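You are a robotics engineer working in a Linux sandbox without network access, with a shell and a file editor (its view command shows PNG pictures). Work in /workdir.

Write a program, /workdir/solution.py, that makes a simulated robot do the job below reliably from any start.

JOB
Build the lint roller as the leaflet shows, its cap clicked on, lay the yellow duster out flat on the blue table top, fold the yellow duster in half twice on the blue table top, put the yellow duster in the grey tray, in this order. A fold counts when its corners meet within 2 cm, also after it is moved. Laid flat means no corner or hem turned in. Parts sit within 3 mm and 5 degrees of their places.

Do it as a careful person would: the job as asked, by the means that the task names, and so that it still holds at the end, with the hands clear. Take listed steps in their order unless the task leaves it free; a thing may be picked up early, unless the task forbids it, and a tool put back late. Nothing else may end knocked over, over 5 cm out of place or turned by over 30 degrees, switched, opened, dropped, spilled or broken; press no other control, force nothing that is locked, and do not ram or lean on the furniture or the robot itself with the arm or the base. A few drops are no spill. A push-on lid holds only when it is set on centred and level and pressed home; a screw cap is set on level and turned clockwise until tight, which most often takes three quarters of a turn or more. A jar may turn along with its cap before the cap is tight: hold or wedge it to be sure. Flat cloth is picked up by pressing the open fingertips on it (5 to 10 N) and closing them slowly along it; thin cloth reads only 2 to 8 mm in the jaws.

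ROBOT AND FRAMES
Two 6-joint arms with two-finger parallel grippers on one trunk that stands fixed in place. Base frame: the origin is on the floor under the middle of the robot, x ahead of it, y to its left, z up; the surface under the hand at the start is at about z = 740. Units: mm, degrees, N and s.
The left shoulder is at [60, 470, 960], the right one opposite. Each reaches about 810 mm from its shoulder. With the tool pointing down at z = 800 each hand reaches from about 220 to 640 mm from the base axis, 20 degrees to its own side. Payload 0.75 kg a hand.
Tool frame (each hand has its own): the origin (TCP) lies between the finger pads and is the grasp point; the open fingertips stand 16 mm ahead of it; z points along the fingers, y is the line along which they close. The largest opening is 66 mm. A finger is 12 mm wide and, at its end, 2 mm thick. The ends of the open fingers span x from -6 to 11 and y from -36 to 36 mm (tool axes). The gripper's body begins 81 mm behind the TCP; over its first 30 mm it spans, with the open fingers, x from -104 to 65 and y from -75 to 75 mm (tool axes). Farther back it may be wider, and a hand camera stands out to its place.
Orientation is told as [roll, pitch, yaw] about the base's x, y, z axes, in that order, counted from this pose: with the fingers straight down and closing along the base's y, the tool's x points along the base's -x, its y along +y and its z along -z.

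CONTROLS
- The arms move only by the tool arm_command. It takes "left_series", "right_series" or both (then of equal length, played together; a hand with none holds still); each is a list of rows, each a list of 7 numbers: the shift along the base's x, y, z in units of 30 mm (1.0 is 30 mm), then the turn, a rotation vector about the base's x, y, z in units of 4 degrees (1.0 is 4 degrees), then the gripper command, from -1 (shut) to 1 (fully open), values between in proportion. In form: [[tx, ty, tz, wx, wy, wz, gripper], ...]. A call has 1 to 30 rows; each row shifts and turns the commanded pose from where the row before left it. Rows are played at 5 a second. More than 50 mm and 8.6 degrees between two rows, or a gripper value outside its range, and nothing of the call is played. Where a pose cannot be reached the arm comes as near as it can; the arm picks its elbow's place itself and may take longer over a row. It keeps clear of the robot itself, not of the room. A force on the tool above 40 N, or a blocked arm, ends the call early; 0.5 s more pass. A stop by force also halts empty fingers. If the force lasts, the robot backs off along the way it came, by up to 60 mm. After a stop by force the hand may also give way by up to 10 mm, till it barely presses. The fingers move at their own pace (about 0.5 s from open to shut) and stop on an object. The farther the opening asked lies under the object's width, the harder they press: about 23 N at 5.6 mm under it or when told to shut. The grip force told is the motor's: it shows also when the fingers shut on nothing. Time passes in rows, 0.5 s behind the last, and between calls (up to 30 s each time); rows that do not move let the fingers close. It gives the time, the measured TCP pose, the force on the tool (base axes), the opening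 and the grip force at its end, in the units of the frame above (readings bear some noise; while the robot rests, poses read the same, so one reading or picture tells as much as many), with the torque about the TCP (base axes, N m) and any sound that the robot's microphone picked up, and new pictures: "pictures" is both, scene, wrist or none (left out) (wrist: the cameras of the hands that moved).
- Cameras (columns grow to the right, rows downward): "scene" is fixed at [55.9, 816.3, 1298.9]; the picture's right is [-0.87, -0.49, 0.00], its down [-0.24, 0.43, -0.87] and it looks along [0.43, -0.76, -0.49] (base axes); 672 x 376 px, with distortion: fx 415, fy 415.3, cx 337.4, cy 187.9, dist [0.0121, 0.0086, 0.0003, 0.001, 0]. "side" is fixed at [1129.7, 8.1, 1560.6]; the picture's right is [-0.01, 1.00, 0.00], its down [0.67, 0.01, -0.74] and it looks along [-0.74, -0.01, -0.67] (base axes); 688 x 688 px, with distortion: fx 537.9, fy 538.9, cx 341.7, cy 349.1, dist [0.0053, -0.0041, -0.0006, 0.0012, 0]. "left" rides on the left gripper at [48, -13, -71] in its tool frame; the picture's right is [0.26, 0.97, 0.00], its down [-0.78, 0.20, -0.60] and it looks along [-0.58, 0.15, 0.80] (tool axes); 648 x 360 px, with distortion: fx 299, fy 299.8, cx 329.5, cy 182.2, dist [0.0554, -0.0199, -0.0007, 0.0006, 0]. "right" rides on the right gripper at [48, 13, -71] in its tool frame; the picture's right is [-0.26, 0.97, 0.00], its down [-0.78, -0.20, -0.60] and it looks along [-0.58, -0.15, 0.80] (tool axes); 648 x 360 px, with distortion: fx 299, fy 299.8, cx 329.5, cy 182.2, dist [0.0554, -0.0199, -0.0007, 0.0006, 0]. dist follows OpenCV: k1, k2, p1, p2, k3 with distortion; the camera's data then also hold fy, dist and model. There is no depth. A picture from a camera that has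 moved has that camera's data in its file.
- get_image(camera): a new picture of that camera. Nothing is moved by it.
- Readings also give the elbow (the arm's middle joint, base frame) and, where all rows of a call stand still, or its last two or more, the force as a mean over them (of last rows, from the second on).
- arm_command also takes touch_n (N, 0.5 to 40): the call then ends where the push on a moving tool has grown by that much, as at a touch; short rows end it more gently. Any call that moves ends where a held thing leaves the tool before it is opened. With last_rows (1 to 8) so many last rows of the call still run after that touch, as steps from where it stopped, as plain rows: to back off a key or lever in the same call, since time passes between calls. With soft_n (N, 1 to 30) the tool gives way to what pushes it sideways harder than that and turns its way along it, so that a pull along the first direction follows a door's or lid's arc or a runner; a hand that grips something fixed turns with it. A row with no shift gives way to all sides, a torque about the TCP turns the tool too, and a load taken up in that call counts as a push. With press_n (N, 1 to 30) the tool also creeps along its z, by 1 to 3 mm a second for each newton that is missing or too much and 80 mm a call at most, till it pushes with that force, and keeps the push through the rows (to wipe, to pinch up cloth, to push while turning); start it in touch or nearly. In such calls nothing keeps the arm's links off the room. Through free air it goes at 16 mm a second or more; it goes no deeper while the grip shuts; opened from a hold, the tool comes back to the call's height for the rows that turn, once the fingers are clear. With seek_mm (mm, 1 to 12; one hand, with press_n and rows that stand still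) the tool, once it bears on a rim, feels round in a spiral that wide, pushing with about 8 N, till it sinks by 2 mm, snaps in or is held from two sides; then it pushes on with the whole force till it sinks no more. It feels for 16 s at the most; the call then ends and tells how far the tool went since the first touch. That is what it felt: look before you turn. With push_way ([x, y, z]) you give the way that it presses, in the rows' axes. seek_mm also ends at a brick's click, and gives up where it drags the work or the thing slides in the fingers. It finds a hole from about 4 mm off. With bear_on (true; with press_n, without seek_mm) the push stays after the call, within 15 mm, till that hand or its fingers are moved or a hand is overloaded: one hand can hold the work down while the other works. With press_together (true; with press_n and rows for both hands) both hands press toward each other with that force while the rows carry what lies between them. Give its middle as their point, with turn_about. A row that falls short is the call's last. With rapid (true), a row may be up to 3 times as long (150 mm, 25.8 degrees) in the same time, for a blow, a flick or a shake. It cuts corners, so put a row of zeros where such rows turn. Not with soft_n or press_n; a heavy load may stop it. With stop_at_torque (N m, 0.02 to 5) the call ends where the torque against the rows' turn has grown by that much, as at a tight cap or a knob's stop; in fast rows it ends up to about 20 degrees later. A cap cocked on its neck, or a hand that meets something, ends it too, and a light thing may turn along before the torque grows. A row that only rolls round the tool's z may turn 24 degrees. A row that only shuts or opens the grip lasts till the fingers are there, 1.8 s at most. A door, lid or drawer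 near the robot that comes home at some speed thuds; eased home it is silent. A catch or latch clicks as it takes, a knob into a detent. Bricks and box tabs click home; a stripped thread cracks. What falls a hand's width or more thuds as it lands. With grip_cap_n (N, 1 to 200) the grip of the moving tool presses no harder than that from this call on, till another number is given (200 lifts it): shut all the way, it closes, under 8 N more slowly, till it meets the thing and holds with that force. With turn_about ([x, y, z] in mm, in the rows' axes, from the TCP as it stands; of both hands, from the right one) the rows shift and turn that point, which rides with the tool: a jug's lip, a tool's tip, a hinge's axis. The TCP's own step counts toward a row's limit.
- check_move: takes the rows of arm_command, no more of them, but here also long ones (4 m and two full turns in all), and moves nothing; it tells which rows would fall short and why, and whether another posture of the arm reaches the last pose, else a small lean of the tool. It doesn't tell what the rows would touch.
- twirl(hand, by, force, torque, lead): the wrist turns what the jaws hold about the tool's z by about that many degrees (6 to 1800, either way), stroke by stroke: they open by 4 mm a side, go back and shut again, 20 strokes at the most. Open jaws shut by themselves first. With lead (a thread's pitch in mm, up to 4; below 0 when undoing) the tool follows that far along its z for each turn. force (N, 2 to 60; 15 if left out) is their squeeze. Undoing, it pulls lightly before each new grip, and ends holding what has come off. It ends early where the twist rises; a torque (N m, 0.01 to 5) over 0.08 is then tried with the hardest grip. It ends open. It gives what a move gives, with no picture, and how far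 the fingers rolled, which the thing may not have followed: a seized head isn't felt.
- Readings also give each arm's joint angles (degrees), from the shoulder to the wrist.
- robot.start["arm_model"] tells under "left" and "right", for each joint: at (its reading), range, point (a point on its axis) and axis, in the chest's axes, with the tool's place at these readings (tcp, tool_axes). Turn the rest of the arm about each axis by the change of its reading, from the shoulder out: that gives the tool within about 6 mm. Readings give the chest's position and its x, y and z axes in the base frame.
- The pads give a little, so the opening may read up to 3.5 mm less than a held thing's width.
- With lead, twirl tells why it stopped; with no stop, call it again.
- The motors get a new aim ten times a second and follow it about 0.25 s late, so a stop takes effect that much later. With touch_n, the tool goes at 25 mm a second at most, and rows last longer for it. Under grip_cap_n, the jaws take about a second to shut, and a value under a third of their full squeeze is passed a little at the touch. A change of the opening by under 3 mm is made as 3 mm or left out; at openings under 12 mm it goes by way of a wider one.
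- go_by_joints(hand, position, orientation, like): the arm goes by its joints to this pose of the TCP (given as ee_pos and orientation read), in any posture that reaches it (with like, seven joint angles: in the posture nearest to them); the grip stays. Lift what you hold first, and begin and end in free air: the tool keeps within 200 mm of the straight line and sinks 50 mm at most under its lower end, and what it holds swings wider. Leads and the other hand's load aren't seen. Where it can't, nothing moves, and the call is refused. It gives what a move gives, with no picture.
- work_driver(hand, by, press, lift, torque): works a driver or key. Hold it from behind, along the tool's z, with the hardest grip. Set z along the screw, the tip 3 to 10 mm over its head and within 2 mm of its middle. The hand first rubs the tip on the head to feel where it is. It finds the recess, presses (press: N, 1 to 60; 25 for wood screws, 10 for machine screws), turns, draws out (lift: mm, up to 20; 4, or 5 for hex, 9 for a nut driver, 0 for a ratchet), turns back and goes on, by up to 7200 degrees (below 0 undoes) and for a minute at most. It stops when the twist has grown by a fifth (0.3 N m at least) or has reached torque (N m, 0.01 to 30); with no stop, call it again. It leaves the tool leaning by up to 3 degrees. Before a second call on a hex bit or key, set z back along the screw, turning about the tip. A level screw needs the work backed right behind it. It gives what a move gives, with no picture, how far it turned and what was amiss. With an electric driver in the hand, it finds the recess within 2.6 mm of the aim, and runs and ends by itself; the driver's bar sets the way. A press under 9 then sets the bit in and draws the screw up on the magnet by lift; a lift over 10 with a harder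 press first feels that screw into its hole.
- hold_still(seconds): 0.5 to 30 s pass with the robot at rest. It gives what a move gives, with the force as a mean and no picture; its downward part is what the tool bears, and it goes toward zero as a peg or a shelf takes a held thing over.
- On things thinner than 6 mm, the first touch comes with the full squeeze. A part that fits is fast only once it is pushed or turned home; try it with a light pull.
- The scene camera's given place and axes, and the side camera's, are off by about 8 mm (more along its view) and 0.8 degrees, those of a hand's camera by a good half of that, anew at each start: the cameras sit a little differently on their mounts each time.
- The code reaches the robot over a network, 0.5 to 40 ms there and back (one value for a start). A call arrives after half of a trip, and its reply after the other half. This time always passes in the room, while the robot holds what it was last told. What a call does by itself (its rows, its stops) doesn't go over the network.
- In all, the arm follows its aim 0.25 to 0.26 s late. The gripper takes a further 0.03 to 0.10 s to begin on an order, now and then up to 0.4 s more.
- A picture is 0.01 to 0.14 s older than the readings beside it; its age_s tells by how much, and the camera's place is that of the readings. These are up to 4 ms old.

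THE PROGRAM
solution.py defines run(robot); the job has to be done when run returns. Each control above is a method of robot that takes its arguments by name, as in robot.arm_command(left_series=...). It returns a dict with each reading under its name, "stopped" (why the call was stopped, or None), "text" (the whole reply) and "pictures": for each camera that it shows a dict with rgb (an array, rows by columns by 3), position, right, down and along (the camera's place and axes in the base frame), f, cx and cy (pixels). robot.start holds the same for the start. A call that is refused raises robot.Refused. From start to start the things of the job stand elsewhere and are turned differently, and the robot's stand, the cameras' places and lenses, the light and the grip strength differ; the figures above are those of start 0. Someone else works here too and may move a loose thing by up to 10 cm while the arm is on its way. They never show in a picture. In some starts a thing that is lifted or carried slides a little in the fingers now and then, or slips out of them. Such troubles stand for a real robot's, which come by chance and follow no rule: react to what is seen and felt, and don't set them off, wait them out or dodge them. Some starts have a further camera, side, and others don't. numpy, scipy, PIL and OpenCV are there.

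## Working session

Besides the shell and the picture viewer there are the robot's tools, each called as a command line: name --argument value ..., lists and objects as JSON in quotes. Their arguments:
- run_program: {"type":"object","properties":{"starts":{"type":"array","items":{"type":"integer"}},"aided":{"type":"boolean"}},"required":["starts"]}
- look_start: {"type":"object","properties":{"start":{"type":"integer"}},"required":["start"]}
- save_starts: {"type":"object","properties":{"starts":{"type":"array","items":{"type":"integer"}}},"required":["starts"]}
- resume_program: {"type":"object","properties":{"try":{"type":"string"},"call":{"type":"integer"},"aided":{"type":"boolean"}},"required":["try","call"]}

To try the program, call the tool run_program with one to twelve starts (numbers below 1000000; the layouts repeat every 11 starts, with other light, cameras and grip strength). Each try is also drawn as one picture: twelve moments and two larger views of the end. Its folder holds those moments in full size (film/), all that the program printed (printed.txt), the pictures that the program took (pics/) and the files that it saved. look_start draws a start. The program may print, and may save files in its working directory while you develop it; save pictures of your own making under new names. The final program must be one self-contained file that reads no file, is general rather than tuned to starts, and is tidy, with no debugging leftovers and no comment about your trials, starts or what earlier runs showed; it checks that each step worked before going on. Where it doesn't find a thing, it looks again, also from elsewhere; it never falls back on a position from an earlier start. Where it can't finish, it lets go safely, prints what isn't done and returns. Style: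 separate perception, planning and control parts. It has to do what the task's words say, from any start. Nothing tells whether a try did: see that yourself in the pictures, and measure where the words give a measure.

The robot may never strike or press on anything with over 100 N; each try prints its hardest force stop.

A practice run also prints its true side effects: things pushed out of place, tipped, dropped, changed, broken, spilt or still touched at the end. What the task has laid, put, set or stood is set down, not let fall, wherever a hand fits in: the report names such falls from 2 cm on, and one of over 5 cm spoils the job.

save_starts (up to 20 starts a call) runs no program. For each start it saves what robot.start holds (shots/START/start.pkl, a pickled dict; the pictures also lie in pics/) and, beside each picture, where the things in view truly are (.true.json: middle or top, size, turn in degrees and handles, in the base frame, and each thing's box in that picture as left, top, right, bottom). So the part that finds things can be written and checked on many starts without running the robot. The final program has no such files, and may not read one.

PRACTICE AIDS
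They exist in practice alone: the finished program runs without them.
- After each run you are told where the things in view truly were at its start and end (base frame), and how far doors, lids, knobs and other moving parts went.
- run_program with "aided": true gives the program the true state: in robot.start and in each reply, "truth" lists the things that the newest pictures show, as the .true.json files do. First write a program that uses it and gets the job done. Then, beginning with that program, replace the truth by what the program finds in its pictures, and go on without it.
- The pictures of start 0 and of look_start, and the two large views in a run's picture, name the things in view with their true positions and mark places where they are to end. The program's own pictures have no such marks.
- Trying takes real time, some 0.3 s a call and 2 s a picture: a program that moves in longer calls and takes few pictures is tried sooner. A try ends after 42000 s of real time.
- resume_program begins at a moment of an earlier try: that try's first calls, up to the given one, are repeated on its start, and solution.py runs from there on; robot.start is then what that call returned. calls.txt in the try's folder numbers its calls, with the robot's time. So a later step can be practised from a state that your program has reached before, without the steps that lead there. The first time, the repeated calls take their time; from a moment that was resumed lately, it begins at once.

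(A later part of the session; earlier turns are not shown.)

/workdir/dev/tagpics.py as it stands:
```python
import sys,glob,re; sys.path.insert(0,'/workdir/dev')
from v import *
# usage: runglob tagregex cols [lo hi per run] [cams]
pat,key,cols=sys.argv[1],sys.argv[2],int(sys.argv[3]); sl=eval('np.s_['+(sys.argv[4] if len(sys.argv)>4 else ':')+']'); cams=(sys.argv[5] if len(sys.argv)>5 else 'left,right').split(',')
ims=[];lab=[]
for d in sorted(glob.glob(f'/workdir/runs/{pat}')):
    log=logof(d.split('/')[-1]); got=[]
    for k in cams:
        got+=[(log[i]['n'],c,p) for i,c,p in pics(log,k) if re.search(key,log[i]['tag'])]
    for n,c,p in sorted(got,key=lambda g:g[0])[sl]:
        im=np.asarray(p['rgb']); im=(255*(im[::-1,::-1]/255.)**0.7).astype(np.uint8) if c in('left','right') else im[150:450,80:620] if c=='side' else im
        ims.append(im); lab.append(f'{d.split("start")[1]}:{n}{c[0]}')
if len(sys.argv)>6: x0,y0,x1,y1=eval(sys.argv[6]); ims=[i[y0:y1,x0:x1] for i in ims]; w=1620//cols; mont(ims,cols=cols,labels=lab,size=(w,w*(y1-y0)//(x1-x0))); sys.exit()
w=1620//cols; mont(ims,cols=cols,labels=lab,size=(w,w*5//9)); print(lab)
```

```bash
cd /workdir && grep -h -E "dragged| away| laid" runs/122_*/out.txt | cut -c1-220 | head -70; python3 dev/tagpics.py '122_*' 'dragged' 5 : side,scene
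```

```text
[471] t=639 rt=1576 away [[524, 135, 752], [532, -136, 745], [356, -212, 741], [307, 136, 743]] open 0.62 top 776.0 
[527] t=724 rt=1964 laid [[626, 178, 741], [622, -174, 744], [295, -163, 751], [300, 171, 754]] open 0.94 top 767.0 
[543] t=694 rt=1605 away [[514, 83, 747], [525, -192, 746], [303, -227, 741], [324, 119, 741]] open 0.63 top 772.0 
[598] t=778 rt=1953 laid [[564, 136, 741], [547, -202, 741], [295, -225, 765], [297, 114, 754]] open 0.88 top 767.0 
[657] t=867 rt=2234 dragged [[483, 128, 744], [470, -217, 741], [601, -231, 913], [596, 122, 910]] open 0.39 top 943.0 
[661] t=877 rt=2282 away [[351, 121, 743], [355, -224, 741], [505, -195, 752], [500, 91, 746]] open 0.65 top 786.0 
[714] t=958 rt=2566 laid [[294, 124, 762], [296, -225, 764], [624, -228, 742], [622, 124, 742]] open 0.94 top 770.0 
[525] t=715 rt=1611 away [[492, 95, 774], [488, -123, 769], [483, -198, 741], [348, 56, 757]] open 0.35 top 781.0 
[650] t=910 rt=2338 away [[500, -175, 752], [486, 63, 777], [268, -13, 742], [320, -223, 741]] open 0.52 top 777.0 
[773] t=1111 rt=3129 away [[497, -182, 747], [468, 70, 776], [308, 45, 743], [307, -178, 741]] open 0.54 top 777.0 
[898] t=1302 rt=3925 away [[504, -161, 777], [487, 86, 779], [569, -115, 741], [510, -222, 751]] open 0.22 top 786.0 
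[462] t=618 rt=1412 away [[490, 134, 756], [489, -139, 753], [285, -185, 751], [268, 159, 741]] open 0.66 top 773.0 
[510] t=694 rt=1665 laid [[516, 178, 741], [509, -141, 744], [250, -170, 762], [251, 150, 768]] open 0.88 top 768.0 
[568] t=785 rt=1996 dragged [[463, 192, 742], [440, -152, 741], [567, -179, 913], [561, 164, 908]] open 0.38 top 944.0 
[572] t=795 rt=2038 away [[336, 187, 742], [323, -157, 741], [461, -146, 745], [462, 125, 747]] open 0.62 top 793.0 
[625] t=882 rt=2317 laid [[250, 162, 763], [252, -160, 774], [574, -186, 741], [562, 169, 741]] open 0.92 top 774.0 
[684] t=966 rt=2593 dragged [[555, 169, 902], [566, -166, 907], [440, -158, 745], [463, 193, 746]] open 0.38 top 940.0 
[688] t=976 rt=2640 away [[473, 137, 744], [471, -139, 742], [316, -156, 745], [349, 195, 746]] open 0.64 top 777.0 
[744] t=1060 rt=2919 laid [[565, 169, 741], [563, -175, 759], [249, -167, 766], [251, 157, 772]] open 0.94 top 772.0 
[805] t=1154 rt=3215 dragged [[471, 176, 754], [466, -171, 741], [568, -176, 894], [558, 175, 896]] open 0.35 top 940.0 
[809] t=1164 rt=3252 away [[356, 178, 754], [348, -170, 741], [461, -140, 742], [485, 150, 744]] open 0.51 top 777.0 
[864] t=1246 rt=3634 laid [[249, 160, 765], [247, -166, 762], [570, -184, 742], [537, 164, 741]] open 0.94 top 765.0 
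[926] t=1339 rt=3935 dragged [[554, 167, 900], [571, -178, 894], [454, -182, 746], [453, 167, 752]] open 0.37 top 938.0 
[930] t=1349 rt=3986 away [[461, 139, 753], [482, -138, 742], [363, -191, 745], [344, 159, 752]] open 0.57 top 798.0 
[982] t=1430 rt=4268 laid [[566, 163, 741], [567, -157, 747], [251, -166, 766], [249, 163, 766]] open 0.88 top 766.0 
[1043] t=1522 rt=4607 dragged [[457, 185, 752], [445, -160, 741], [561, -182, 910], [562, 172, 897]] open 0.39 top 938.0 
[1047] t=1532 rt=4660 away [[354, 191, 752], [333, -154, 741], [460, -144, 746], [459, 133, 742]] open 0.56 top 788.0 
[1101] t=1629 rt=5017 laid [[249, 169, 762], [244, -165, 762], [576, -180, 741], [524, 168, 741]] open 0.91 top 769.0 
[465] t=631 rt=1605 away [[475, 57, 778], [471, -131, 746], [289, -170, 741], [314, -22, 744]] open 0.42 top 796.0 
[583] t=823 rt=2404 away [[465, 68, 765], [439, 128, 741], [375, -141, 752], [491, -146, 757]] open 0.3 top 786.0 
[686] t=1012 rt=3215 away [[498, 105, 760], [444, -154, 757], [356, -168, 741], [283, 108, 741]] open 0.43 top 787.0 
[815] t=1212 rt=4151 away [[481, 125, 750], [474, -151, 748], [438, -123, 741], [323, 52, 741]] open 0.43 top 774.0 
[486] t=660 rt=1515 away [[470, 87, 754], [489, -183, 745], [303, -235, 741], [271, 99, 751]] open 0.58 top 781.0 
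[537] t=746 rt=1843 dragged [[440, 129, 750], [434, -215, 741], [553, -234, 912], [556, 120, 912]] open 0.39 top 945.0 
[541] t=757 rt=1897 away [[318, 132, 750], [304, -214, 741], [454, -204, 742], [460, 77, 753]] open 0.66 top 786.0 
[598] t=843 rt=2232 laid [[251, 107, 769], [254, -220, 756], [579, -248, 742], [590, 108, 741]] open 0.95 top 771.0 
[779] t=1118 rt=3184 away [[475, 82, 765], [512, -41, 751], [486, -174, 744], [519, 81, 742]] open 0.19 top 792.0 
[904] t=1317 rt=4065 away [[472, 76, 753], [499, -181, 760], [346, -150, 790], [458, -189, 751]] open 0.23 top 792.0 
[478] t=622 rt=1564 away [[568, -13, 741], [491, -15, 744], [487, -311, 743], [493, -260, 741]] open 0.24 top 785.0 
[532] t=712 rt=1931 dragged [[594, -14, 836], [592, -20, 911], [581, -328, 850], [559, -216, 741]] open 0.2 top 961.0 
[536] t=722 rt=1992 away [[504, -10, 741], [509, -47, 760], [475, -281, 742], [450, -220, 741]] open 0.21 top 800.0 
[658] t=920 rt=2743 away [[479, 0, 751], [499, -276, 749], [279, -292, 750], [429, -26, 741]] open 0.45 top 784.0 
[775] t=1108 rt=3490 away [[428, -48, 779], [507, -254, 744], [345, -235, 752], [477, 7, 741]] open 0.33 top 798.0 
[903] t=1304 rt=4281 away [[375, 56, 741], [316, -268, 769], [495, -283, 746], [480, -1, 744]] open 0.53 top 774.0 
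[954] t=1389 rt=4590 dragged [[577, -11, 911], [544, -323, 901], [484, -358, 741], [467, -18, 741]] open 0.36 top 946.0 
[958] t=1399 rt=4644 away [[481, -25, 742], [452, -279, 742], [366, -360, 741], [340, -18, 742]] open 0.53 top 779.0 
[1011] t=1492 rt=5023 laid [[573, 29, 745], [575, -316, 741], [254, -324, 763], [251, 5, 753]] open 0.93 top 763.0 
[464] t=623 rt=1597 away [[497, 32, 762], [503, -235, 754], [285, -287, 741], [286, 62, 741]] open 0.65 top 781.0 
[512] t=700 rt=1923 laid [[595, 81, 741], [533, -260, 741], [272, -271, 764], [271, 61, 755]] open 0.94 top 766.0 
[571] t=785 rt=2181 dragged [[476, 106, 750], [444, -238, 765], [570, -279, 909], [576, 65, 907]] open 0.37 top 946.0 
[575] t=795 rt=2233 away [[354, 104, 750], [324, -240, 765], [471, -244, 742], [483, 29, 744]] open 0.62 top 795.0 
[631] t=880 rt=2544 laid [[270, 66, 768], [270, -274, 781], [594, -290, 741], [589, 56, 750]] open 0.95 top 781.0 
[517] t=730 rt=1654 away [[504, 4, 780], [515, -154, 741], [528, -256, 741], [357, -30, 741]] open 0.3 top 788.0 
[653] t=965 rt=2558 away [[500, -197, 743], [458, -7, 769], [290, -7, 741], [328, -247, 741]] open 0.44 top 784.0 
[780] t=1165 rt=3237 away [[478, -233, 744], [481, 53, 754], [297, 75, 744], [319, -272, 743]] open 0.64 top 774.0 
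[832] t=1247 rt=3577 laid [[535, -273, 741], [558, 52, 741], [263, 66, 758], [268, -267, 771]] open 0.86 top 771.0 
[892] t=1331 rt=3860 dragged [[439, -265, 744], [467, 65, 758], [562, 79, 912], [571, -275, 907]] open 0.4 top 938.0 
[896] t=1342 rt=3928 away [[320, -269, 744], [354, 61, 758], [474, 47, 745], [473, -241, 744]] open 0.62 top 788.0 
[950] t=1425 rt=4221 laid [[268, -280, 763], [266, 42, 779], [572, 94, 741], [594, -257, 741]] open 0.93 top 779.0 
[465] t=632 rt=1618 away [[489, 85, 747], [513, -187, 749], [430, -238, 744], [321, 73, 741]] open 0.47 top 775.0 
[603] t=862 rt=2547 away [[487, -186, 747], [485, 56, 774], [280, -4, 744], [335, -201, 741]] open 0.53 top 782.0 
[721] t=1049 rt=3343 away [[501, -156, 751], [504, 62, 781], [346, 104, 744], [356, -149, 741]] open 0.42 top 790.0 
[844] t=1255 rt=4235 away [[500, -188, 746], [490, 61, 764], [307, 124, 751], [345, -186, 742]] open 0.65 top 776.0 Traceback (most recent call last):
  File "/workdir/dev/tagpics.py", line 14, in <module>
    w=1620//cols; mont(ims,cols=cols,labels=lab,size=(w,w*5//9)); print(lab)
                  ~~~~^^^^^^^^^^^^^^^^^^^^^^^^^^^^^^^^^^^^^^^^^^
  File "/workdir/dev/v.py", line 21, in mont
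    m=np.vstack([np.hstack(ims[i:i+cols]) for i in range(0,len(ims),cols)])
    return _nx.concatenate(arrs, 0, dtype=dtype, casting=casting)
           ~~~~~~~~~~~~~~~^^^^^^^^^^^^^^^^^^^^^^^^^^^^^^^^^^^^^^^
ValueError: need at least one array to concatenate
```

```bash
cd /workdir && cat src/f_control.py src/d_cloth.py; cat dev/stacks.py; cat mk.sh lay.sh dev/t.sh dev/x_t2.py
```

```text
# ======================================================================================
# Control
# ======================================================================================

class Rig:
    """Moves the hands to true poses and takes their pictures.

    Every move starts from where the tool is read to be, so the joints' lag never adds up.
    """

    # How far the command of each joint must turn back before friction lets the joint follow.
    DEAD_BAND = np.array([0.6, 0.9, 0.9, 0.1, 0.1, 0.1])

    def __init__(self, robot):
        self.robot, self.reply = robot, robot.start
        self.arms = {hand: Arm(hand) for hand in HANDS}
        self.openings = {hand: OPEN if self.width(hand) > 60 else SHUT for hand in HANDS}
        self.ways = {hand: np.zeros(6) for hand in HANDS}
        self.held = dict.fromkeys(HANDS)
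        self.heard = []
        self.scene = Scene()

    def pose(self, hand):
        return self.arms[hand].corrected(*self.arms[hand].reading(self.reply))

    def tips(self, hand):
        return self.pose(hand).to_world(TIPS)

    def width(self, hand):
        return self.reply[hand + "_grip_width"]

    def force(self, hand):
        return np.array(self.reply.get(hand + "_mean force", self.reply[hand + "_force"]))

    def torque(self, hand):
        return np.array(self.reply[hand + "_ft_torque"])

    def _rows(self, hand, path, count, opening, gradually):
        arm = self.arms[hand]
        angles = [arm.joints(pose) - arm.offsets for pose in [self.pose(hand)] + list(path)]
        told, first_ways, turning = [arm.pose(angles[0])], self.ways[hand], angles[0]
        for q in angles[1:]:
            moved = np.abs(q - turning) > 0.04
            self.ways[hand] = np.where(moved, np.sign(q - turning), self.ways[hand])
            turning = np.where(moved, q, turning)
            told.append(arm.pose(q + (self.ways[hand] - first_ways) * self.DEAD_BAND / 2))
        told += told[-1:] * (count - len(path))
        last = self.openings[hand] = self.openings[hand] if opening is None else opening
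        first = np.clip(self.width(hand), SHUT, OPEN) if gradually else last
        return np.array([np.r_[(b.p - a.p) / 30, rotvec(b.R @ a.R.T) / 4, width / 33 - 1]
                         for a, b, width in zip(told, told[1:], np.linspace(first, last, count))])

    def play(self, paths, rest=1, opening=None, gradually=False, **options):
        """Lead the hands along their paths, one pose a row. Returns why it was stopped, if it was.

        The fingers go to the opening at once, or gradually over all the rows.
        """
        count = max(map(len, paths.values())) + rest
        rows = {hand: self._rows(hand, path, count, opening, gradually) for hand, path in paths.items()}
        # Rows that are longer than the robot takes are split.
        parts = 1 + int(max(max(norm(r[:, :3]).max() / 1.62, norm(r[:, 3:6]).max() / 2.1) for r in rows.values()))
        rows = {hand: np.repeat(r / np.r_[[parts] * 6, 1], parts, 0).tolist() for hand, r in rows.items()}
        for first in range(0, count * parts, 30):
            series = {hand + "_series": r[first:first + 30] for hand, r in rows.items()}
            self.reply = self.robot.arm_command(**series, **options)
            self.heard.append(str(self.reply.get("heard", "")))
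            if self.reply["stopped"]:
                break
        self.scene.arms = {hand: arm.capsules(self.pose(hand)) for hand, arm in self.arms.items()}
        return self.reply["stopped"]

    def move_all(self, goals, pace=40.0, **options):
        return self.play({hand: straight(self.pose(hand), goal, pace) for hand, goal in goals.items()}, **options)

    def move(self, hand, goal, pace=40.0, **options):
        return self.move_all({hand: goal}, pace, **options)

    def shift(self, hand, by, **options):
        return self.move(hand, self.pose(hand).shifted(by), **options)

    def grip(self, hands, opening, rest=2, **options):
        return self.play(dict.fromkeys(hands, []), rest, opening, **options)

    def travel(self, hand, goal, **options):
        """Go to a pose that may be far off, clear of the things on the table. Returns why it was stopped, if it was."""
        arm, held = self.arms[hand], self.held[hand]
        points = hand_points(arm, self.width(hand), held)
        for _ in range(3):
            path = plan_route(self.scene, arm, self.pose(hand), goal, points, 28.0 if held else 38.0)
            stopped = self.play({hand: path}, **options)
            if stopped or norm(self.pose(hand).p - goal.p) < 35:
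                break
            note('travel short',hand,self.pose(hand).p,goal.p) #D
        return stopped

    def lead(self, stops, pace=25.0, **options):
        """Lead the tips of one or both hands in step through their stops."""
        paths = plan_lead(self.arms, {hand: self.pose(hand) for hand in stops}, stops, pace)
        r=self.play(paths, **options) #D
        for h in stops: #D
            if norm(self.tips(h)-stops[h][-1].p)>22: note('SHORT',h,self.tips(h),stops[h][-1].p) #D
        return r #D
        return self.play(paths, **options)

    def settle(self, hand, goal, within=1.0, tries=8):
        """Take up the joints' friction until the tool is at the goal."""
        for _ in range(tries):
            step = self.pose(hand).step_to(goal)
            if norm(step[:3]) < within and norm(step[3:]) < within:
                return
            self.move(hand, goal, rest=0)

    def look(self, hand, **options):
        """A picture of the hand's camera, once the arm is at rest."""
        self.play({hand: []}, pictures="wrist", **options)
        return View(self.arms[hand], self.reply["pictures"][hand], self.reply)


# ======================================================================================
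# Perception: the duster
# ======================================================================================

CLOTH_SIZE = 350.0
CLOTH_Z = TABLE_Z + 1.5
CLOTH_AREA = (150, -660), (790, 440)
# Red lines divide the duster into six strips each way.
LINE_SPACING = CLOTH_SIZE / 6


class Silhouette:
    """Where the views show the duster over the table; what any of them shows bare is left out."""

    def __init__(self, views, low, high, pitch, z=CLOTH_Z):
        grid = level_grid(low, high, z, pitch)
        self.low, self.pitch = grid[0, 0, :2], pitch
        cloth, bare = np.zeros((2, *grid.shape[:2]), np.float32)
        for view in views:
            pixels, yellow = view.project(grid), view.colours["yellow"]
            cloth = np.maximum(cloth, view.sample(yellow * view.free, pixels))
            bare = np.maximum(bare, view.sample((1 - yellow) * view.free * np.maximum(
                view.colours["table"], view.colours["lit"]), pixels))
        mask = cv2.morphologyEx(((cloth > 0.5) & (bare < 0.5)).astype(np.uint8), cv2.MORPH_OPEN, np.ones((2, 2)))
        contours = cv2.findContours(mask, cv2.RETR_EXTERNAL, cv2.CHAIN_APPROX_NONE)[0]
        contour = max(contours, key=cv2.contourArea, default=np.zeros((1, 1, 2), np.int32))
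        self.mask = cv2.drawContours(np.zeros_like(mask), [contour], 0, 1, -1)
        self.depth = pitch * (cv2.distanceTransform(self.mask, cv2.DIST_L2, 5) - 0.5)
        self.area = pitch ** 2 * cv2.contourArea(contour)
        columns, rows = contour[:, 0].T
        self.rim = grid[rows, columns, :2]
        # Where the rim has no bare table next to it, the duster may go on out of sight.
        size = 2 * int(np.ceil(5 / pitch)) + 1
        self.sure = cv2.dilate(bare, np.ones((size, size), np.uint8))[rows, columns] > 0.5
        self.views,self.grid=views,grid #D

    def inside(self, points):
        """How far the points lie within the rim."""
        cells = ((points - self.low) / self.pitch).astype(np.float32).reshape(len(points), -1, 2)
        return cv2.remap(self.depth, cells[..., 1], cells[..., 0], cv2.INTER_LINEAR).reshape(points.shape[:-1])

    def centre(self):
        return self.low + self.pitch * np.argwhere(self.mask).mean(0)

    def tip(self, way):
        """The point of the rim that lies farthest along a direction."""
        return self.rim[(self.rim @ way).argmax()]

    def corners(self):
        """The corners, counterclockwise, of the four straight lines that fit the rim best."""
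        corners = cv2.boxPoints(cv2.minAreaRect(self.rim.astype(np.float32))).astype(float)
        corners = corners[np.argsort([heading(corner - corners.mean(0)) for corner in corners])]
        for reach in (25, 10, 5):
            lines = []
            for a, b in zip(corners, np.roll(corners, -1, 0)):
                share = (self.rim - a) @ (b - a) / norm(b - a) ** 2
                points = self.rim[self.sure & (distance_to_segment(self.rim, a, b) < reach) & (np.abs(share - 0.5) < 0.46)]
                points = points if len(points) > 10 else np.array([a, b])
                dx, dy, x, y = cv2.fitLine(points.astype(np.float32), cv2.DIST_HUBER, 1.0, 0.01, 0.01).ravel()
                lines.append([dy, -dx, dx * y - dy * x])
            meets = np.cross(np.roll(lines, 1, 0), lines)
            if np.abs(meets[:, 2]).min() < 0.5:
                break
            corners = meets[:, :2] / meets[:, 2:]
        return corners


def sides_of(corners):
    return norm(np.roll(corners, -1, 0) - corners)


def rim_faults(silhouette, corners):
    """How far the worst corner is cut off, and how far the rim strays from the sides between the corners."""
    rim = silhouette.rim[silhouette.sure]
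    stray = np.min([distance_to_segment(rim, a, b) for a, b in zip(corners, np.roll(corners, -1, 0))], 0)
    return max(norm(rim - corner).min() for corner in corners), np.percentile(stray, 99)


def side_along(corners, direction):
    """The side of a rectangle, as a vector, that points most nearly in a direction."""
    return max(np.roll(corners, -1, 0) - corners, key=lambda side: unit(side) @ direction)


def cloth_pixels(view, place, azimuth, alongs, acrosses, z):
    """The pixels of a grid on the cloth round a place: rows along the azimuth, columns across it."""
    points = place + alongs[:, None, None] * toward(azimuth) + acrosses[:, None] * toward(azimuth + 90)
    return view.project(np.insert(points, 2, z, 2))


def find_edge(view, place, azimuth, z):
    """How far from a place, along the azimuth, the duster begins; None if that doesn't show."""
    alongs = np.arange(-45, 20, 0.5)
    pixels = cloth_pixels(view, place, azimuth, alongs, np.arange(-12.0, 13), z)
    yellow = view.colours["yellow"] * np.maximum(view.free, view.colours["lit"])
    steps = view.sample(yellow - (1 - yellow) * np.maximum(view.free, view.colours["table"]), pixels).mean(1)
    edge = np.cumsum(steps).argmin()
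    return alongs[edge] if steps[:edge].sum() < -5 and steps[edge:].sum() > 10 else None


def find_corner(view, guess, ways, z=CLOTH_Z + 2):
    """The duster's corner near a guessed place, from which its sides run two given ways; None if it doesn't show."""
    def fit(start):
        edges = [find_edge(view, start + 12 * a + 16 * b, heading(a), z) for a, b in (ways, ways[::-1])]
        return None if None in edges else start + sum((12 + edge) * way for edge, way in zip(edges, ways))

    for shift in sorted(product((0, 22, -22), repeat=2), key=norm):
        corner = fit(guess + np.array(shift) @ ways)
        if corner is not None:
            better = fit(corner)
            return corner if better is None else better
    return None


def find_line(view, place, way, alongs, z=CLOTH_Z):
    """At which of some distances from a place a red line crosses a given way on the duster; None if none shows."""
    redness = np.log((view.smooth[..., 0] + 8) / (view.smooth[..., 1] + 8))
    pixels = [np.hstack([cloth_pixels(view, place, heading(way), alongs + side + more, np.arange(-24.0, 25, 1 + more // 50), z)
                         for more in (0, LINE_SPACING)]) for side in (0, -5, 5)]
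    here, *beside = (view.sample(redness, p) for p in pixels)
    weight = np.min([view.sample(view.colours["yellow"] * view.free, p) for p in pixels], 0)
    ridge = (here - 0.25 * np.min(beside, 0) - 0.75 * np.max(beside, 0)) * weight
    strength = np.convolve(ridge.sum(1) / np.maximum(weight.sum(1), 10), np.ones(5) / 5, "same")
    LAST[0]=round(strength.max(),3) #D
    return alongs[strength.argmax()] if strength.max() > 0.02 else None
import sys,glob,re; sys.path.insert(0,'/workdir/dev')
from v import *
import sol
ims=[];lab=[]
for d in sorted(sum((glob.glob('/workdir/runs/'+p) for p in sys.argv[1].split(',')),[])):
    log=logof(d.split('/')[-1]); txt=open(d+'/out.txt').read(); byn={x['n']:x for x in log}
    for m in re.finditer(r'\[(\d+)\][^\n]*(=FOLD1|=FOLD2|=END) (\[\[.*?\]\])',txt):
        n=int(m[1]); c=np.array(eval(m[3]),float)
        views=[view_of(byn[k],'right') for k in range(n,n+8) if k in byn and 'right' in byn[k].get('pictures',{}) and 'gaze' in byn[k]['tag']]
        if m[2]!='=FOLD1': views=views[:1]
        groups=[c] if m[2]!='=FOLD1' else [c[np.argsort(c[:,1])[k:k+2]] for k in (2,0)]
        for g in groups:
            mid=g[g[:,2].argmin(),:2]; grid=sol.level_grid(mid-65,mid+65,g[:,2].min()+3,0.5)
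            if not views: continue
            v=max(views,key=lambda v:v.sample(v.free.astype(np.float32),v.project(grid)).sum())
            im=cv2.remap(v.rgb,*np.moveaxis(v.project(grid).astype(np.float32),2,0),cv2.INTER_CUBIC)
            for p in g:
                q=v.on_level(v.project(p),grid[0,0,2])[0,:2]; cv2.circle(im,tuple(int(x) for x in ((q-mid+65)*2)[::-1]),2,(0,0,255),-1)
            ims.append(im[::-1,::-1]); lab.append(f"{d[-2:]}{m[2]} {np.max(sol.norm(g[:,None,:2]-g[None,:,:2])):.0f}")
mont(ims,cols=int(sys.argv[2]) if len(sys.argv)>2 else 4,labels=lab,size=(300,300))
#!/bin/sh
cd /workdir && cat dev/cl.py "$1" > dev/_x.py && python3 build.py dev/_x.py && python3 -c "compile(open('/workdir/solution.py').read(),'s','exec')" && echo built
#!/bin/sh
cd /workdir; (echo "VARIANT=$1"; cat ${2:-dev/x_lay.py}) > dev/_v.py; ./mk.sh dev/_v.py
cd /workdir; R=$(ls runs | tail -1); grep -aE -A1 "=SWEPT|=IRON|=END|pressed|scooped|lifted|over |] .* in |INTRAY|gathered|RECT|Error|stop|SHORT" runs/$R/out.txt | grep -v '^--' | sed -E 's/array//g; s/ t=[0-9]+ rt=[0-9]+//' | cut -c1-150; python3 dev/tagpics.py $R "${1:-closeup/gaze|put_in_tray/look|put_in_tray/gaps}" 4 : right,side,scene >/dev/null; date
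def main(rig,spy):
    V=dict(ck='118_start73/ck_fold2',centre=(340,-90),flap=44,open=58); V.update(VARIANT); globals().update({k:v for k,v in V.items() if k.isupper()})
    restore(rig,f'/workdir/runs/{V["ck"]}.pkl'); FLAPS[4]=V['flap']; EDGE_OPENINGS[4]=V['open']
    globals()['locate_tray']=lambda rig:None
    put_in_tray(rig,np.array(V['centre']))
```

```bash
cd /workdir && grep -al "standing on the table" runs/*/out.txt | tr '\n' ' '; echo; grep -al "left the tool" runs/*/out.txt | tr '\n' ' '; echo; grep -al "SEATED cover" runs/*/out.txt | wc -l; for s in 100 101 106 107 108; do echo == $s; grep -aE -A1 "=FOLD2|=SWEPT|=IRON|=END|pressed|scooped|lifted|over |] .* in |INTRAY|RECT" runs/122_start$s/out.txt | grep -v '^--' | sed -n '/=FOLD2/,$p' | sed -E 's/array//g; s/ t=[0-9]+ rt=[0-9]+//' | cut -c1-170 | head -24; done
```

```text
runs/016_start24/out.txt runs/017_start36/out.txt runs/036_start62/out.txt runs/122_start109/out.txt runs/122_start111/out.txt 
runs/020_start3/out.txt runs/020_start5/out.txt runs/023_start41/out.txt runs/023_start42/out.txt runs/023_start43/out.txt runs/023_start45/out.txt runs/023_start46/out.txt runs/023_start48/out.txt runs/023_start49/out.txt runs/036_start52/out.txt runs/036_start54/out.txt runs/036_start55/out.txt runs/036_start57/out.txt runs/036_start58/out.txt runs/036_start59/out.txt runs/036_start60/out.txt runs/036_start61/out.txt runs/036_start62/out.txt runs/036_start63/out.txt runs/047_start58/out.txt runs/053_start58/out.txt runs/054_start58/out.txt runs/055_start58/out.txt runs/056_start58/out.txt runs/057_start58/out.txt runs/064_start58/out.txt runs/071_start58/out.txt runs/073_start58/out.txt runs/083_start58/out.txt runs/087_start58/out.txt runs/089_start58/out.txt runs/094_start58/out.txt runs/107_start64/out.txt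 runs/107_start65/out.txt runs/107_start66/out.txt runs/107_start67/out.txt runs/107_start68/out.txt runs/107_start69/out.txt runs/107_start70/out.txt runs/107_start72/out.txt runs/107_start73/out.txt runs/107_start75/out.txt runs/113_start76/out.txt runs/113_start79/out.txt runs/113_start82/out.txt runs/113_start85/out.txt runs/113_start86/out.txt runs/113_start87/out.txt runs/114_start88/out.txt runs/114_start93/out.txt runs/114_start94/out.txt runs/114_start95/out.txt runs/121_start73/out.txt runs/122_start100/out.txt runs/122_start103/out.txt runs/122_start104/out.txt runs/122_start105/out.txt runs/122_start107/out.txt runs/122_start108/out.txt runs/122_start109/out.txt runs/122_start111/out.txt 
80
== 100
[842] =FOLD2 [[480, 16, 742], [481, 7, 741], [486, 4, 741], [497, 9, 741]] open 0.27 top 759.0 
[842] GAPS [ 6.  9. 12. 13. 16. 18.] rel [[-6, 7, 1], [-5, -2, 0], [0, -5, 0], [11, 0, 0]]
[855] RECT (175.0, 175.0) sides [174.6 180.9 185.3 178.5] faults [10.4  8.3] [[480, 16, 742], [481, 7, 741], [486, 4, 741], [497, 9, 741]] open 0.27 top 759.0 
[855] GAPS [ 6.  9. 12. 13. 16. 18.]
[871] RECT (175.0, 175.0) sides [184.6 185.1 181.6 177.1] faults [12.6  9.2] [[504, -138, 743], [495, -141, 741], [493, -146, 741], [500, -157, 741]] open 0.27 top 759.0 
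[871] GAPS [ 5.  9. 13. 14. 17. 19.]
[885] pressed [ 494.5 -133.3  745. ] 1.8772665679766825 [[508, -136, 747], [498, -137, 741], [496, -144, 742], [503, -154, 743]] open 0.27 top 759.0 
[885] GAPS [ 7. 10. 12. 14. 18. 19.] rel [[7, 7, 4], [-3, 6, -2], [-5, -1, -1], [2, -11, 0]]
  [886] main/do_job/put_in_tray/take_packet/gather/play stop: stopped in row 22 (right hand): the held thing left the tool; the commanded pose is now the measured one | s
[887]   gathered [3.6] [([ 474.3, -118.8,  746.6])]
[893] scooped 3.6 [ 476.5 -117.3  761.2] [[500, -114, 778], [485, -134, 751], [478, -124, 767], [472, -132, 765]] open 0.26 top 780.0 
[893] GAPS [10. 12. 13. 24. 25. 33.] rel [[16, 12, 13], [1, -8, -14], [-6, 2, 2], [-12, -6, 0]]
[897] in [ 486.  -382.5  772.1] [[508, -375, 789], [338, -209, 751], [486, -389, 777], [481, -396, 776]] open 0.28 top 796.0 
[897] GAPS [  9.  26.  34. 233. 235. 238.] rel [[55, -33, 16], [-115, 133, -22], [33, -47, 4], [28, -54, 3]]
[903] =SWEPT [[525, -395, 759], [338, -209, 751], [486, -426, 745], [493, -418, 745]] open 0.3 top 796.0 
[903] GAPS [ 11.  39.  50. 260. 263. 264.] rel [[64, -33, 9], [-122, 153, 1], [26, -64, -5], [32, -56, -5]]
[915] =IRON [[527, -393, 754], [339, -210, 751], [488, -423, 745], [497, -414, 745]] open 0.31 top 796.0 
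[915] GAPS [ 13.  37.  49. 258. 260. 262.] rel [[64, -33, 5], [-124, 150, 2], [25, -63, -4], [34, -54, -4]]
[928] =IRON [[528, -391, 751], [338, -209, 751], [488, -421, 745], [499, -411, 745]] open 0.31 top 796.0 
[928] GAPS [ 15.  35.  50. 258. 260. 263.] rel [[65, -33, 3], [-125, 149, 3], [25, -63, -3], [36, -53, -3]]
[933] RECT (175.0, 175.0) sides [190.9 197.6 203.9 220.7] faults [22.6 31.2] [[528, -391, 751], [338, -209, 751], [488, -421, 745], [499, -411, 745]] open 0.31 top 796.0 
[933] GAPS [ 15.  35.  50. 258. 260. 263.]
== 101
[1035] =FOLD2 [[462, 7, 749], [450, 9, 746], [448, 7, 741], [455, 0, 754]] open 0.26 top 759.0 
[1035] GAPS [ 3. 10. 10. 10. 12. 14.] rel [[8, 1, 2], [-4, 3, -2], [-6, 1, -6], [1, -6, 6]]
[1048] RECT (175.0, 175.0) sides [174.9 171.2 179.8 177.9] faults [7.6 5.8] [[462, 7, 749], [450, 9, 746], [448, 7, 741], [455, 0, 754]] open 0.26 top 759.0 
[1048] GAPS [ 3. 10. 10. 10. 12. 14.]
[1065] RECT (175.0, 175.0) sides [175.5 177.7 177.9 176.4] faults [9.4 3.7] [[497, -192, 750], [499, -179, 745], [496, -177, 741], [491, -185, 754]] open 0.26 top 758.0 
[1065] GAPS [ 4.  9.  9. 10. 13. 15.]
[1076] pressed [ 488.9 -175.   744.3] 1.8772665679766825 [[501, -185, 755], [503, -174, 748], [502, -172, 741], [495, -180, 757]] open 0.26 top 759.0 
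[1076] GAPS [ 2.  8. 10. 11. 11. 13.] rel [[1, -7, 5], [3, 4, -2], [2, 6, -9], [-5, -2, 7]]
[1084] scooped 3.9 [ 474.7 -164.5  751.4] [[476, -166, 761], [482, -159, 759], [482, -155, 748], [481, -170, 784]] open 0.24 top 784.0 
[1084] GAPS [ 4.  6.  9. 11. 13. 15.] rel [[-4, -4, -2], [2, 4, -4], [2, 8, -15], [1, -8, 21]]
[1088] in [ 486.6 -438.6  757.7] [[487, -438, 769], [494, -431, 766], [516, -446, 754], [489, -437, 792]] open 0.26 top 792.0 
[1088] GAPS [ 2.  8. 10. 27. 28. 30.] rel [[-10, 0, -1], [-2, 7, -4], [20, -8, -16], [-8, 1, 22]]
[1094] =SWEPT [[517, -470, 755], [511, -453, 749], [517, -449, 745], [516, -465, 767]] open 0.27 top 767.0 
[1094] GAPS [ 5.  7. 13. 16. 18. 21.] rel [[2, -11, 1], [-4, 6, -5], [2, 10, -9], [1, -6, 13]]
[1108] =IRON [[520, -472, 754], [512, -453, 748], [518, -450, 745], [519, -467, 763]] open 0.27 top 764.0 
[1108] GAPS [ 5.  7. 16. 17. 21. 22.] rel [[3, -12, 2], [-5, 8, -4], [1, 10, -8], [2, -6, 10]]
[1120] =IRON [[526, -474, 755], [517, -455, 748], [523, -452, 745], [526, -468, 763]] open 0.27 top 764.0 
[1120] GAPS [ 6.  7. 16. 16. 21. 22.] rel [[3, -12, 2], [-6, 7, -5], [0, 10, -8], [3, -6, 10]]
[1125] RECT (175.0, 175.0) sides [179.1 183.2 175.9 177.6] faults [7.1 5.7] [[526, -474, 755], [517, -455, 748], [523, -452, 745], [526, -468, 763]] open 0.27 top 764.0 
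[1125] GAPS [ 6.  7. 16. 16. 21. 22.]
[1125] INTRAY [[-87.0, -82.0], [92.0, -82.0], [92.0, 101.0], [-84.0, 96.0]]
[1126] =END [[526, -474, 755], [517, -455, 748], [523, -452, 745], [526, -468, 763]] open 0.27 top 764.0 
[1126] GAPS [ 6.  7. 16. 16. 21. 22.] rel [[3, -12, 2], [-6, 7, -5], [0, 10, -8], [3, -6, 10]]
== 106
[1372] =FOLD2 [[423, 2, 744], [420, 3, 741], [423, -1, 743], [413, -16, 745]] open 0.25 top 764.0 
[1372] GAPS [ 3.  3.  5. 18. 20. 21.] rel [[3, 5, 1], [0, 6, -2], [3, 2, 0], [-7, -13, 2]]
[1385] RECT (175.0, 175.0) sides [176.3 168.5 176.8 177.3] faults [6.6 4.3] [[423, 2, 744], [420, 3, 741], [423, -1, 743], [413, -16, 745]] open 0.25 top 764.0 
[1385] GAPS [ 3.  3.  5. 18. 20. 21.]
[1403] RECT (175.0, 175.0) sides [172.6 178.9 177.1 176.7] faults [6.6 4.4] [[450, -283, 744], [451, -279, 741], [448, -283, 743], [431, -277, 745]] open 0.26 top 762.0 
[1403] GAPS [ 2.  4.  5. 18. 20. 20.]
[1414] pressed [ 441.6 -278.1  743.5] 1.8772665679766825 [[453, -279, 743], [454, -277, 741], [451, -280, 742], [435, -274, 744]] open 0.26 top 761.0 
[1414] GAPS [ 2.  2.  4. 17. 19. 19.] rel [[5, -2, 0], [6, 0, -2], [3, -2, 0], [-13, 4, 2]]
[1422] scooped 4.0 [ 422.8 -260.2  753. ] [[433, -253, 769], [428, -253, 754], [424, -255, 753], [420, -260, 753]] open 0.24 top 776.0 
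[1422] GAPS [ 4.  5.  6.  9. 11. 15.] rel [[7, 2, 12], [2, 2, -3], [-2, 0, -4], [-6, -5, -4]]
[1426] in [ 441.4 -537.6  759.5] [[452, -528, 779], [449, -530, 762], [445, -533, 760], [440, -537, 760]] open 0.24 top 781.0 
[1426] GAPS [ 4.  5.  6.  9. 11. 15.] rel [[6, 4, 14], [2, 2, -3], [-2, -1, -5], [-6, -5, -5]]
[1432] =SWEPT [[477, -566, 753], [469, -557, 747], [467, -561, 752], [464, -561, 745]] open 0.26 top 765.0 
[1432] GAPS [ 3.  4.  6. 11. 12. 14.] rel [[8, -5, 4], [0, 4, -2], [-2, 0, 3], [-5, 0, -4]]
[1445] =IRON [[480, -567, 751], [472, -556, 746], [470, -561, 750], [466, -563, 745]] open 0.27 top 765.0 
[1445] GAPS [ 4.  5.  9. 12. 14. 15.] rel [[8, -5, 3], [0, 6, -2], [-2, 1, 2], [-6, -1, -3]]
[1457] =IRON [[487, -568, 750], [478, -558, 745], [477, -564, 750], [473, -566, 745]] open 0.26 top 763.0 
[1457] GAPS [ 4.  6.  9. 11. 13. 14.] rel [[8, -4, 2], [-1, 6, -2], [-2, 0, 2], [-6, -2, -2]]
[1462] RECT (175.0, 175.0) sides [180.  181.5 177.2 178.6] faults [7.5 5.6] [[487, -568, 750], [478, -558, 745], [477, -564, 750], [473, -566, 745]] open 0.26 top 763.0 
[1462] GAPS [ 4.  6.  9. 11. 13. 14.]
[1462] INTRAY [[-81.0, -87.0], [99.0, -83.0], [93.0, 98.0], [-84.0, 92.0]]
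[1463] =END [[487, -568, 750], [478, -558, 745], [477, -564, 750], [473, -566, 745]] open 0.26 top 763.0 
[1463] GAPS [ 4.  6.  9. 11. 13. 14.] rel [[8, -4, 2], [-1, 6, -2], [-2, 0, 2], [-6, -2, -2]]
== 107
[953] =FOLD2 [[469, 4, 747], [459, 7, 744], [464, 4, 741], [455, 3, 747]] open 0.26 top 759.0 
[953] GAPS [ 5.  6.  6.  9. 10. 14.] rel [[7, 0, 2], [-3, 2, -1], [2, 0, -4], [-7, -2, 2]]
[966] RECT (175.0, 175.0) sides [172.6 169.9 179.3 180.4] faults [7. 3.] [[469, 4, 747], [459, 7, 744], [464, 4, 741], [455, 3, 747]] open 0.26 top 759.0 
[966] GAPS [ 5.  6.  6.  9. 10. 14.]
[982] RECT (175.0, 175.0) sides [172.7 179.5 178.7 175.2] faults [7.4 2.7] [[450, -247, 747], [450, -237, 743], [450, -242, 741], [446, -234, 747]] open 0.25 top 760.0 
[982] GAPS [ 5.  5.  5.  9. 10. 14.]
[995] pressed [ 439.6 -231.8  743.8] 1.8772665679766825 [[455, -243, 749], [454, -234, 745], [453, -239, 741], [452, -229, 749]] open 0.26 top 759.0 
[995] GAPS [ 4.  5.  5.  9. 10. 14.] rel [[2, -7, 3], [0, 2, -1], [0, -3, -5], [-2, 7, 3]]
[1003] scooped 3.2 [ 417.8 -214.2  753.5] [[425, -220, 779], [426, -210, 752], [452, -239, 741], [428, -218, 783]] open 0.25 top 783.0 
[1003] GAPS [ 4.  8. 10. 32. 33. 39.] rel [[-8, 2, 15], [-7, 12, -12], [19, -17, -23], [-5, 4, 19]]
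[1007] in [ 436.9 -484.3  759.5] [[440, -487, 786], [446, -480, 758], [290, -317, 741], [444, -483, 789]] open 0.29 top 789.0 
[1007] GAPS [  4.   6.   9. 226. 226. 227.] rel [[35, -45, 18], [41, -38, -10], [-115, 125, -28], [39, -41, 20]]
[1013] =SWEPT [[469, -523, 761], [459, -508, 745], [290, -317, 741], [479, -497, 755]] open 0.31 top 788.0 
[1013] GAPS [ 18.  23.  28. 255. 261. 273.] rel [[45, -62, 10], [35, -47, -6], [-134, 144, -10], [55, -36, 4]]
[1025] =IRON [[473, -527, 754], [461, -505, 745], [285, -316, 741], [482, -496, 752]] open 0.32 top 788.0 
[1025] GAPS [ 23.  25.  32. 258. 267. 283.] rel [[48, -66, 6], [36, -44, -3], [-140, 145, -7], [57, -35, 4]]
[1037] =IRON [[478, -526, 754], [464, -504, 745], [275, -315, 741], [486, -494, 751]] open 0.31 top 788.0 
[1037] GAPS [ 24.  26.  33. 267. 277. 293.] rel [[52, -66, 6], [38, -44, -3], [-151, 145, -7], [60, -34, 3]]
[1042] RECT (175.0, 175.0) sides [194.3 201.5 232.6 226. ] faults [27.3 34.3] [[478, -526, 754], [464, -504, 745], [275, -315, 741], [486, -494, 751]] open 0.31 top 788.0
[1042] GAPS [ 24.  26.  33. 267. 277. 293.]
== 108
[1246] =FOLD2 [[501, 5, 743], [493, 3, 758], [489, 6, 755], [497, 4, 741]] open 0.26 top 759.0 
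[1246] GAPS [ 4.  4.  5.  8.  8. 12.] rel [[6, 0, -6], [-2, -2, 9], [-6, 2, 6], [2, 0, -8]]
[1259] RECT (175.0, 175.0) sides [174.2 170.6 175.8 177.8] faults [5.7 2.5] [[501, 5, 743], [493, 3, 758], [489, 6, 755], [497, 4, 741]] open 0.26 top 759.0 
[1259] GAPS [ 4.  4.  5.  8.  8. 12.]
[1275] RECT (175.0, 175.0) sides [174.3 174.4 177.4 175. ] faults [2.5 1.8] [[448, -244, 743], [444, -237, 758], [445, -232, 755], [446, -240, 741]] open 0.26 top 758.0 
[1275] GAPS [ 4.  4.  5.  8.  8. 12.]
[1287] pressed [ 431.6 -232.3  743.4] 1.8772665679766825 [[452, -240, 742], [447, -234, 758], [448, -229, 755], [450, -237, 741]] open 0.26 top 758.0 
[1287] GAPS [ 4.  4.  5.  8.  8. 12.] rel [[3, -5, -7], [-2, 1, 9], [-1, 6, 6], [1, -2, -8]]
[1295] scooped 4.3 [ 414.  -216.1  749.6] [[421, -210, 752], [422, -216, 779], [419, -215, 780], [420, -210, 747]] open 0.24 top 780.0 
[1295] GAPS [1. 3. 5. 5. 6. 6.] rel [[0, 3, -12], [2, -3, 14], [-2, -2, 16], [0, 3, -18]]
[1299] in [ 431.6 -487.7  763.3] [[443, -481, 766], [440, -484, 793], [437, -482, 794], [443, -481, 761]] open 0.24 top 794.0 
[1299] GAPS [0. 4. 4. 4. 6. 6.] rel [[2, 1, -12], [-1, -2, 14], [-4, 0, 16], [2, 1, -18]]
[1305] =SWEPT [[474, -512, 745], [474, -513, 765], [474, -508, 766], [458, -499, 745]] open 0.25 top 766.0 
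[1305] GAPS [ 1.  4.  5. 18. 21. 21.] rel [[4, -4, -10], [4, -5, 10], [4, 0, 11], [-12, 9, -10]]
[1317] =IRON [[479, -518, 745], [479, -517, 762], [481, -513, 762], [463, -503, 745]] open 0.26 top 762.0 
[1317] GAPS [ 1.  4.  5. 21. 21. 22.] rel [[4, -5, -8], [4, -4, 8], [6, 0, 8], [-12, 10, -8]]
[1330] =IRON [[484, -520, 745], [483, -521, 758], [485, -515, 762], [467, -505, 745]] open 0.26 top 762.0 
[1330] GAPS [ 1.  5.  6. 21. 23. 23.] rel [[4, -5, -8], [3, -6, 6], [5, 0, 10], [-13, 10, -8]]
[1335] RECT (175.0, 175.0) sides [176.1 177.6 176.1 178.1] faults [3.1 2.2] [[484, -520, 745], [483, -521, 758], [485, -515, 762], [467, -505, 745]] open 0.26 top 762.0 
[1335] GAPS [ 1.  5.  6. 21. 23. 23.]
[1335] INTRAY [[-78.0, -76.0], [98.0, -80.0], [98.0, 97.0], [-78.0, 102.0]]
[1336] =END [[484, -520, 745], [483, -521, 758], [485, -515, 762], [467, -505, 745]] open 0.26 top 762.0 
[1336] GAPS [ 1.  5.  6. 21. 23. 23.] rel [[4, -5, -8], [3, -6, 6], [5, 0, 10], [-13, 10, -8]]
```

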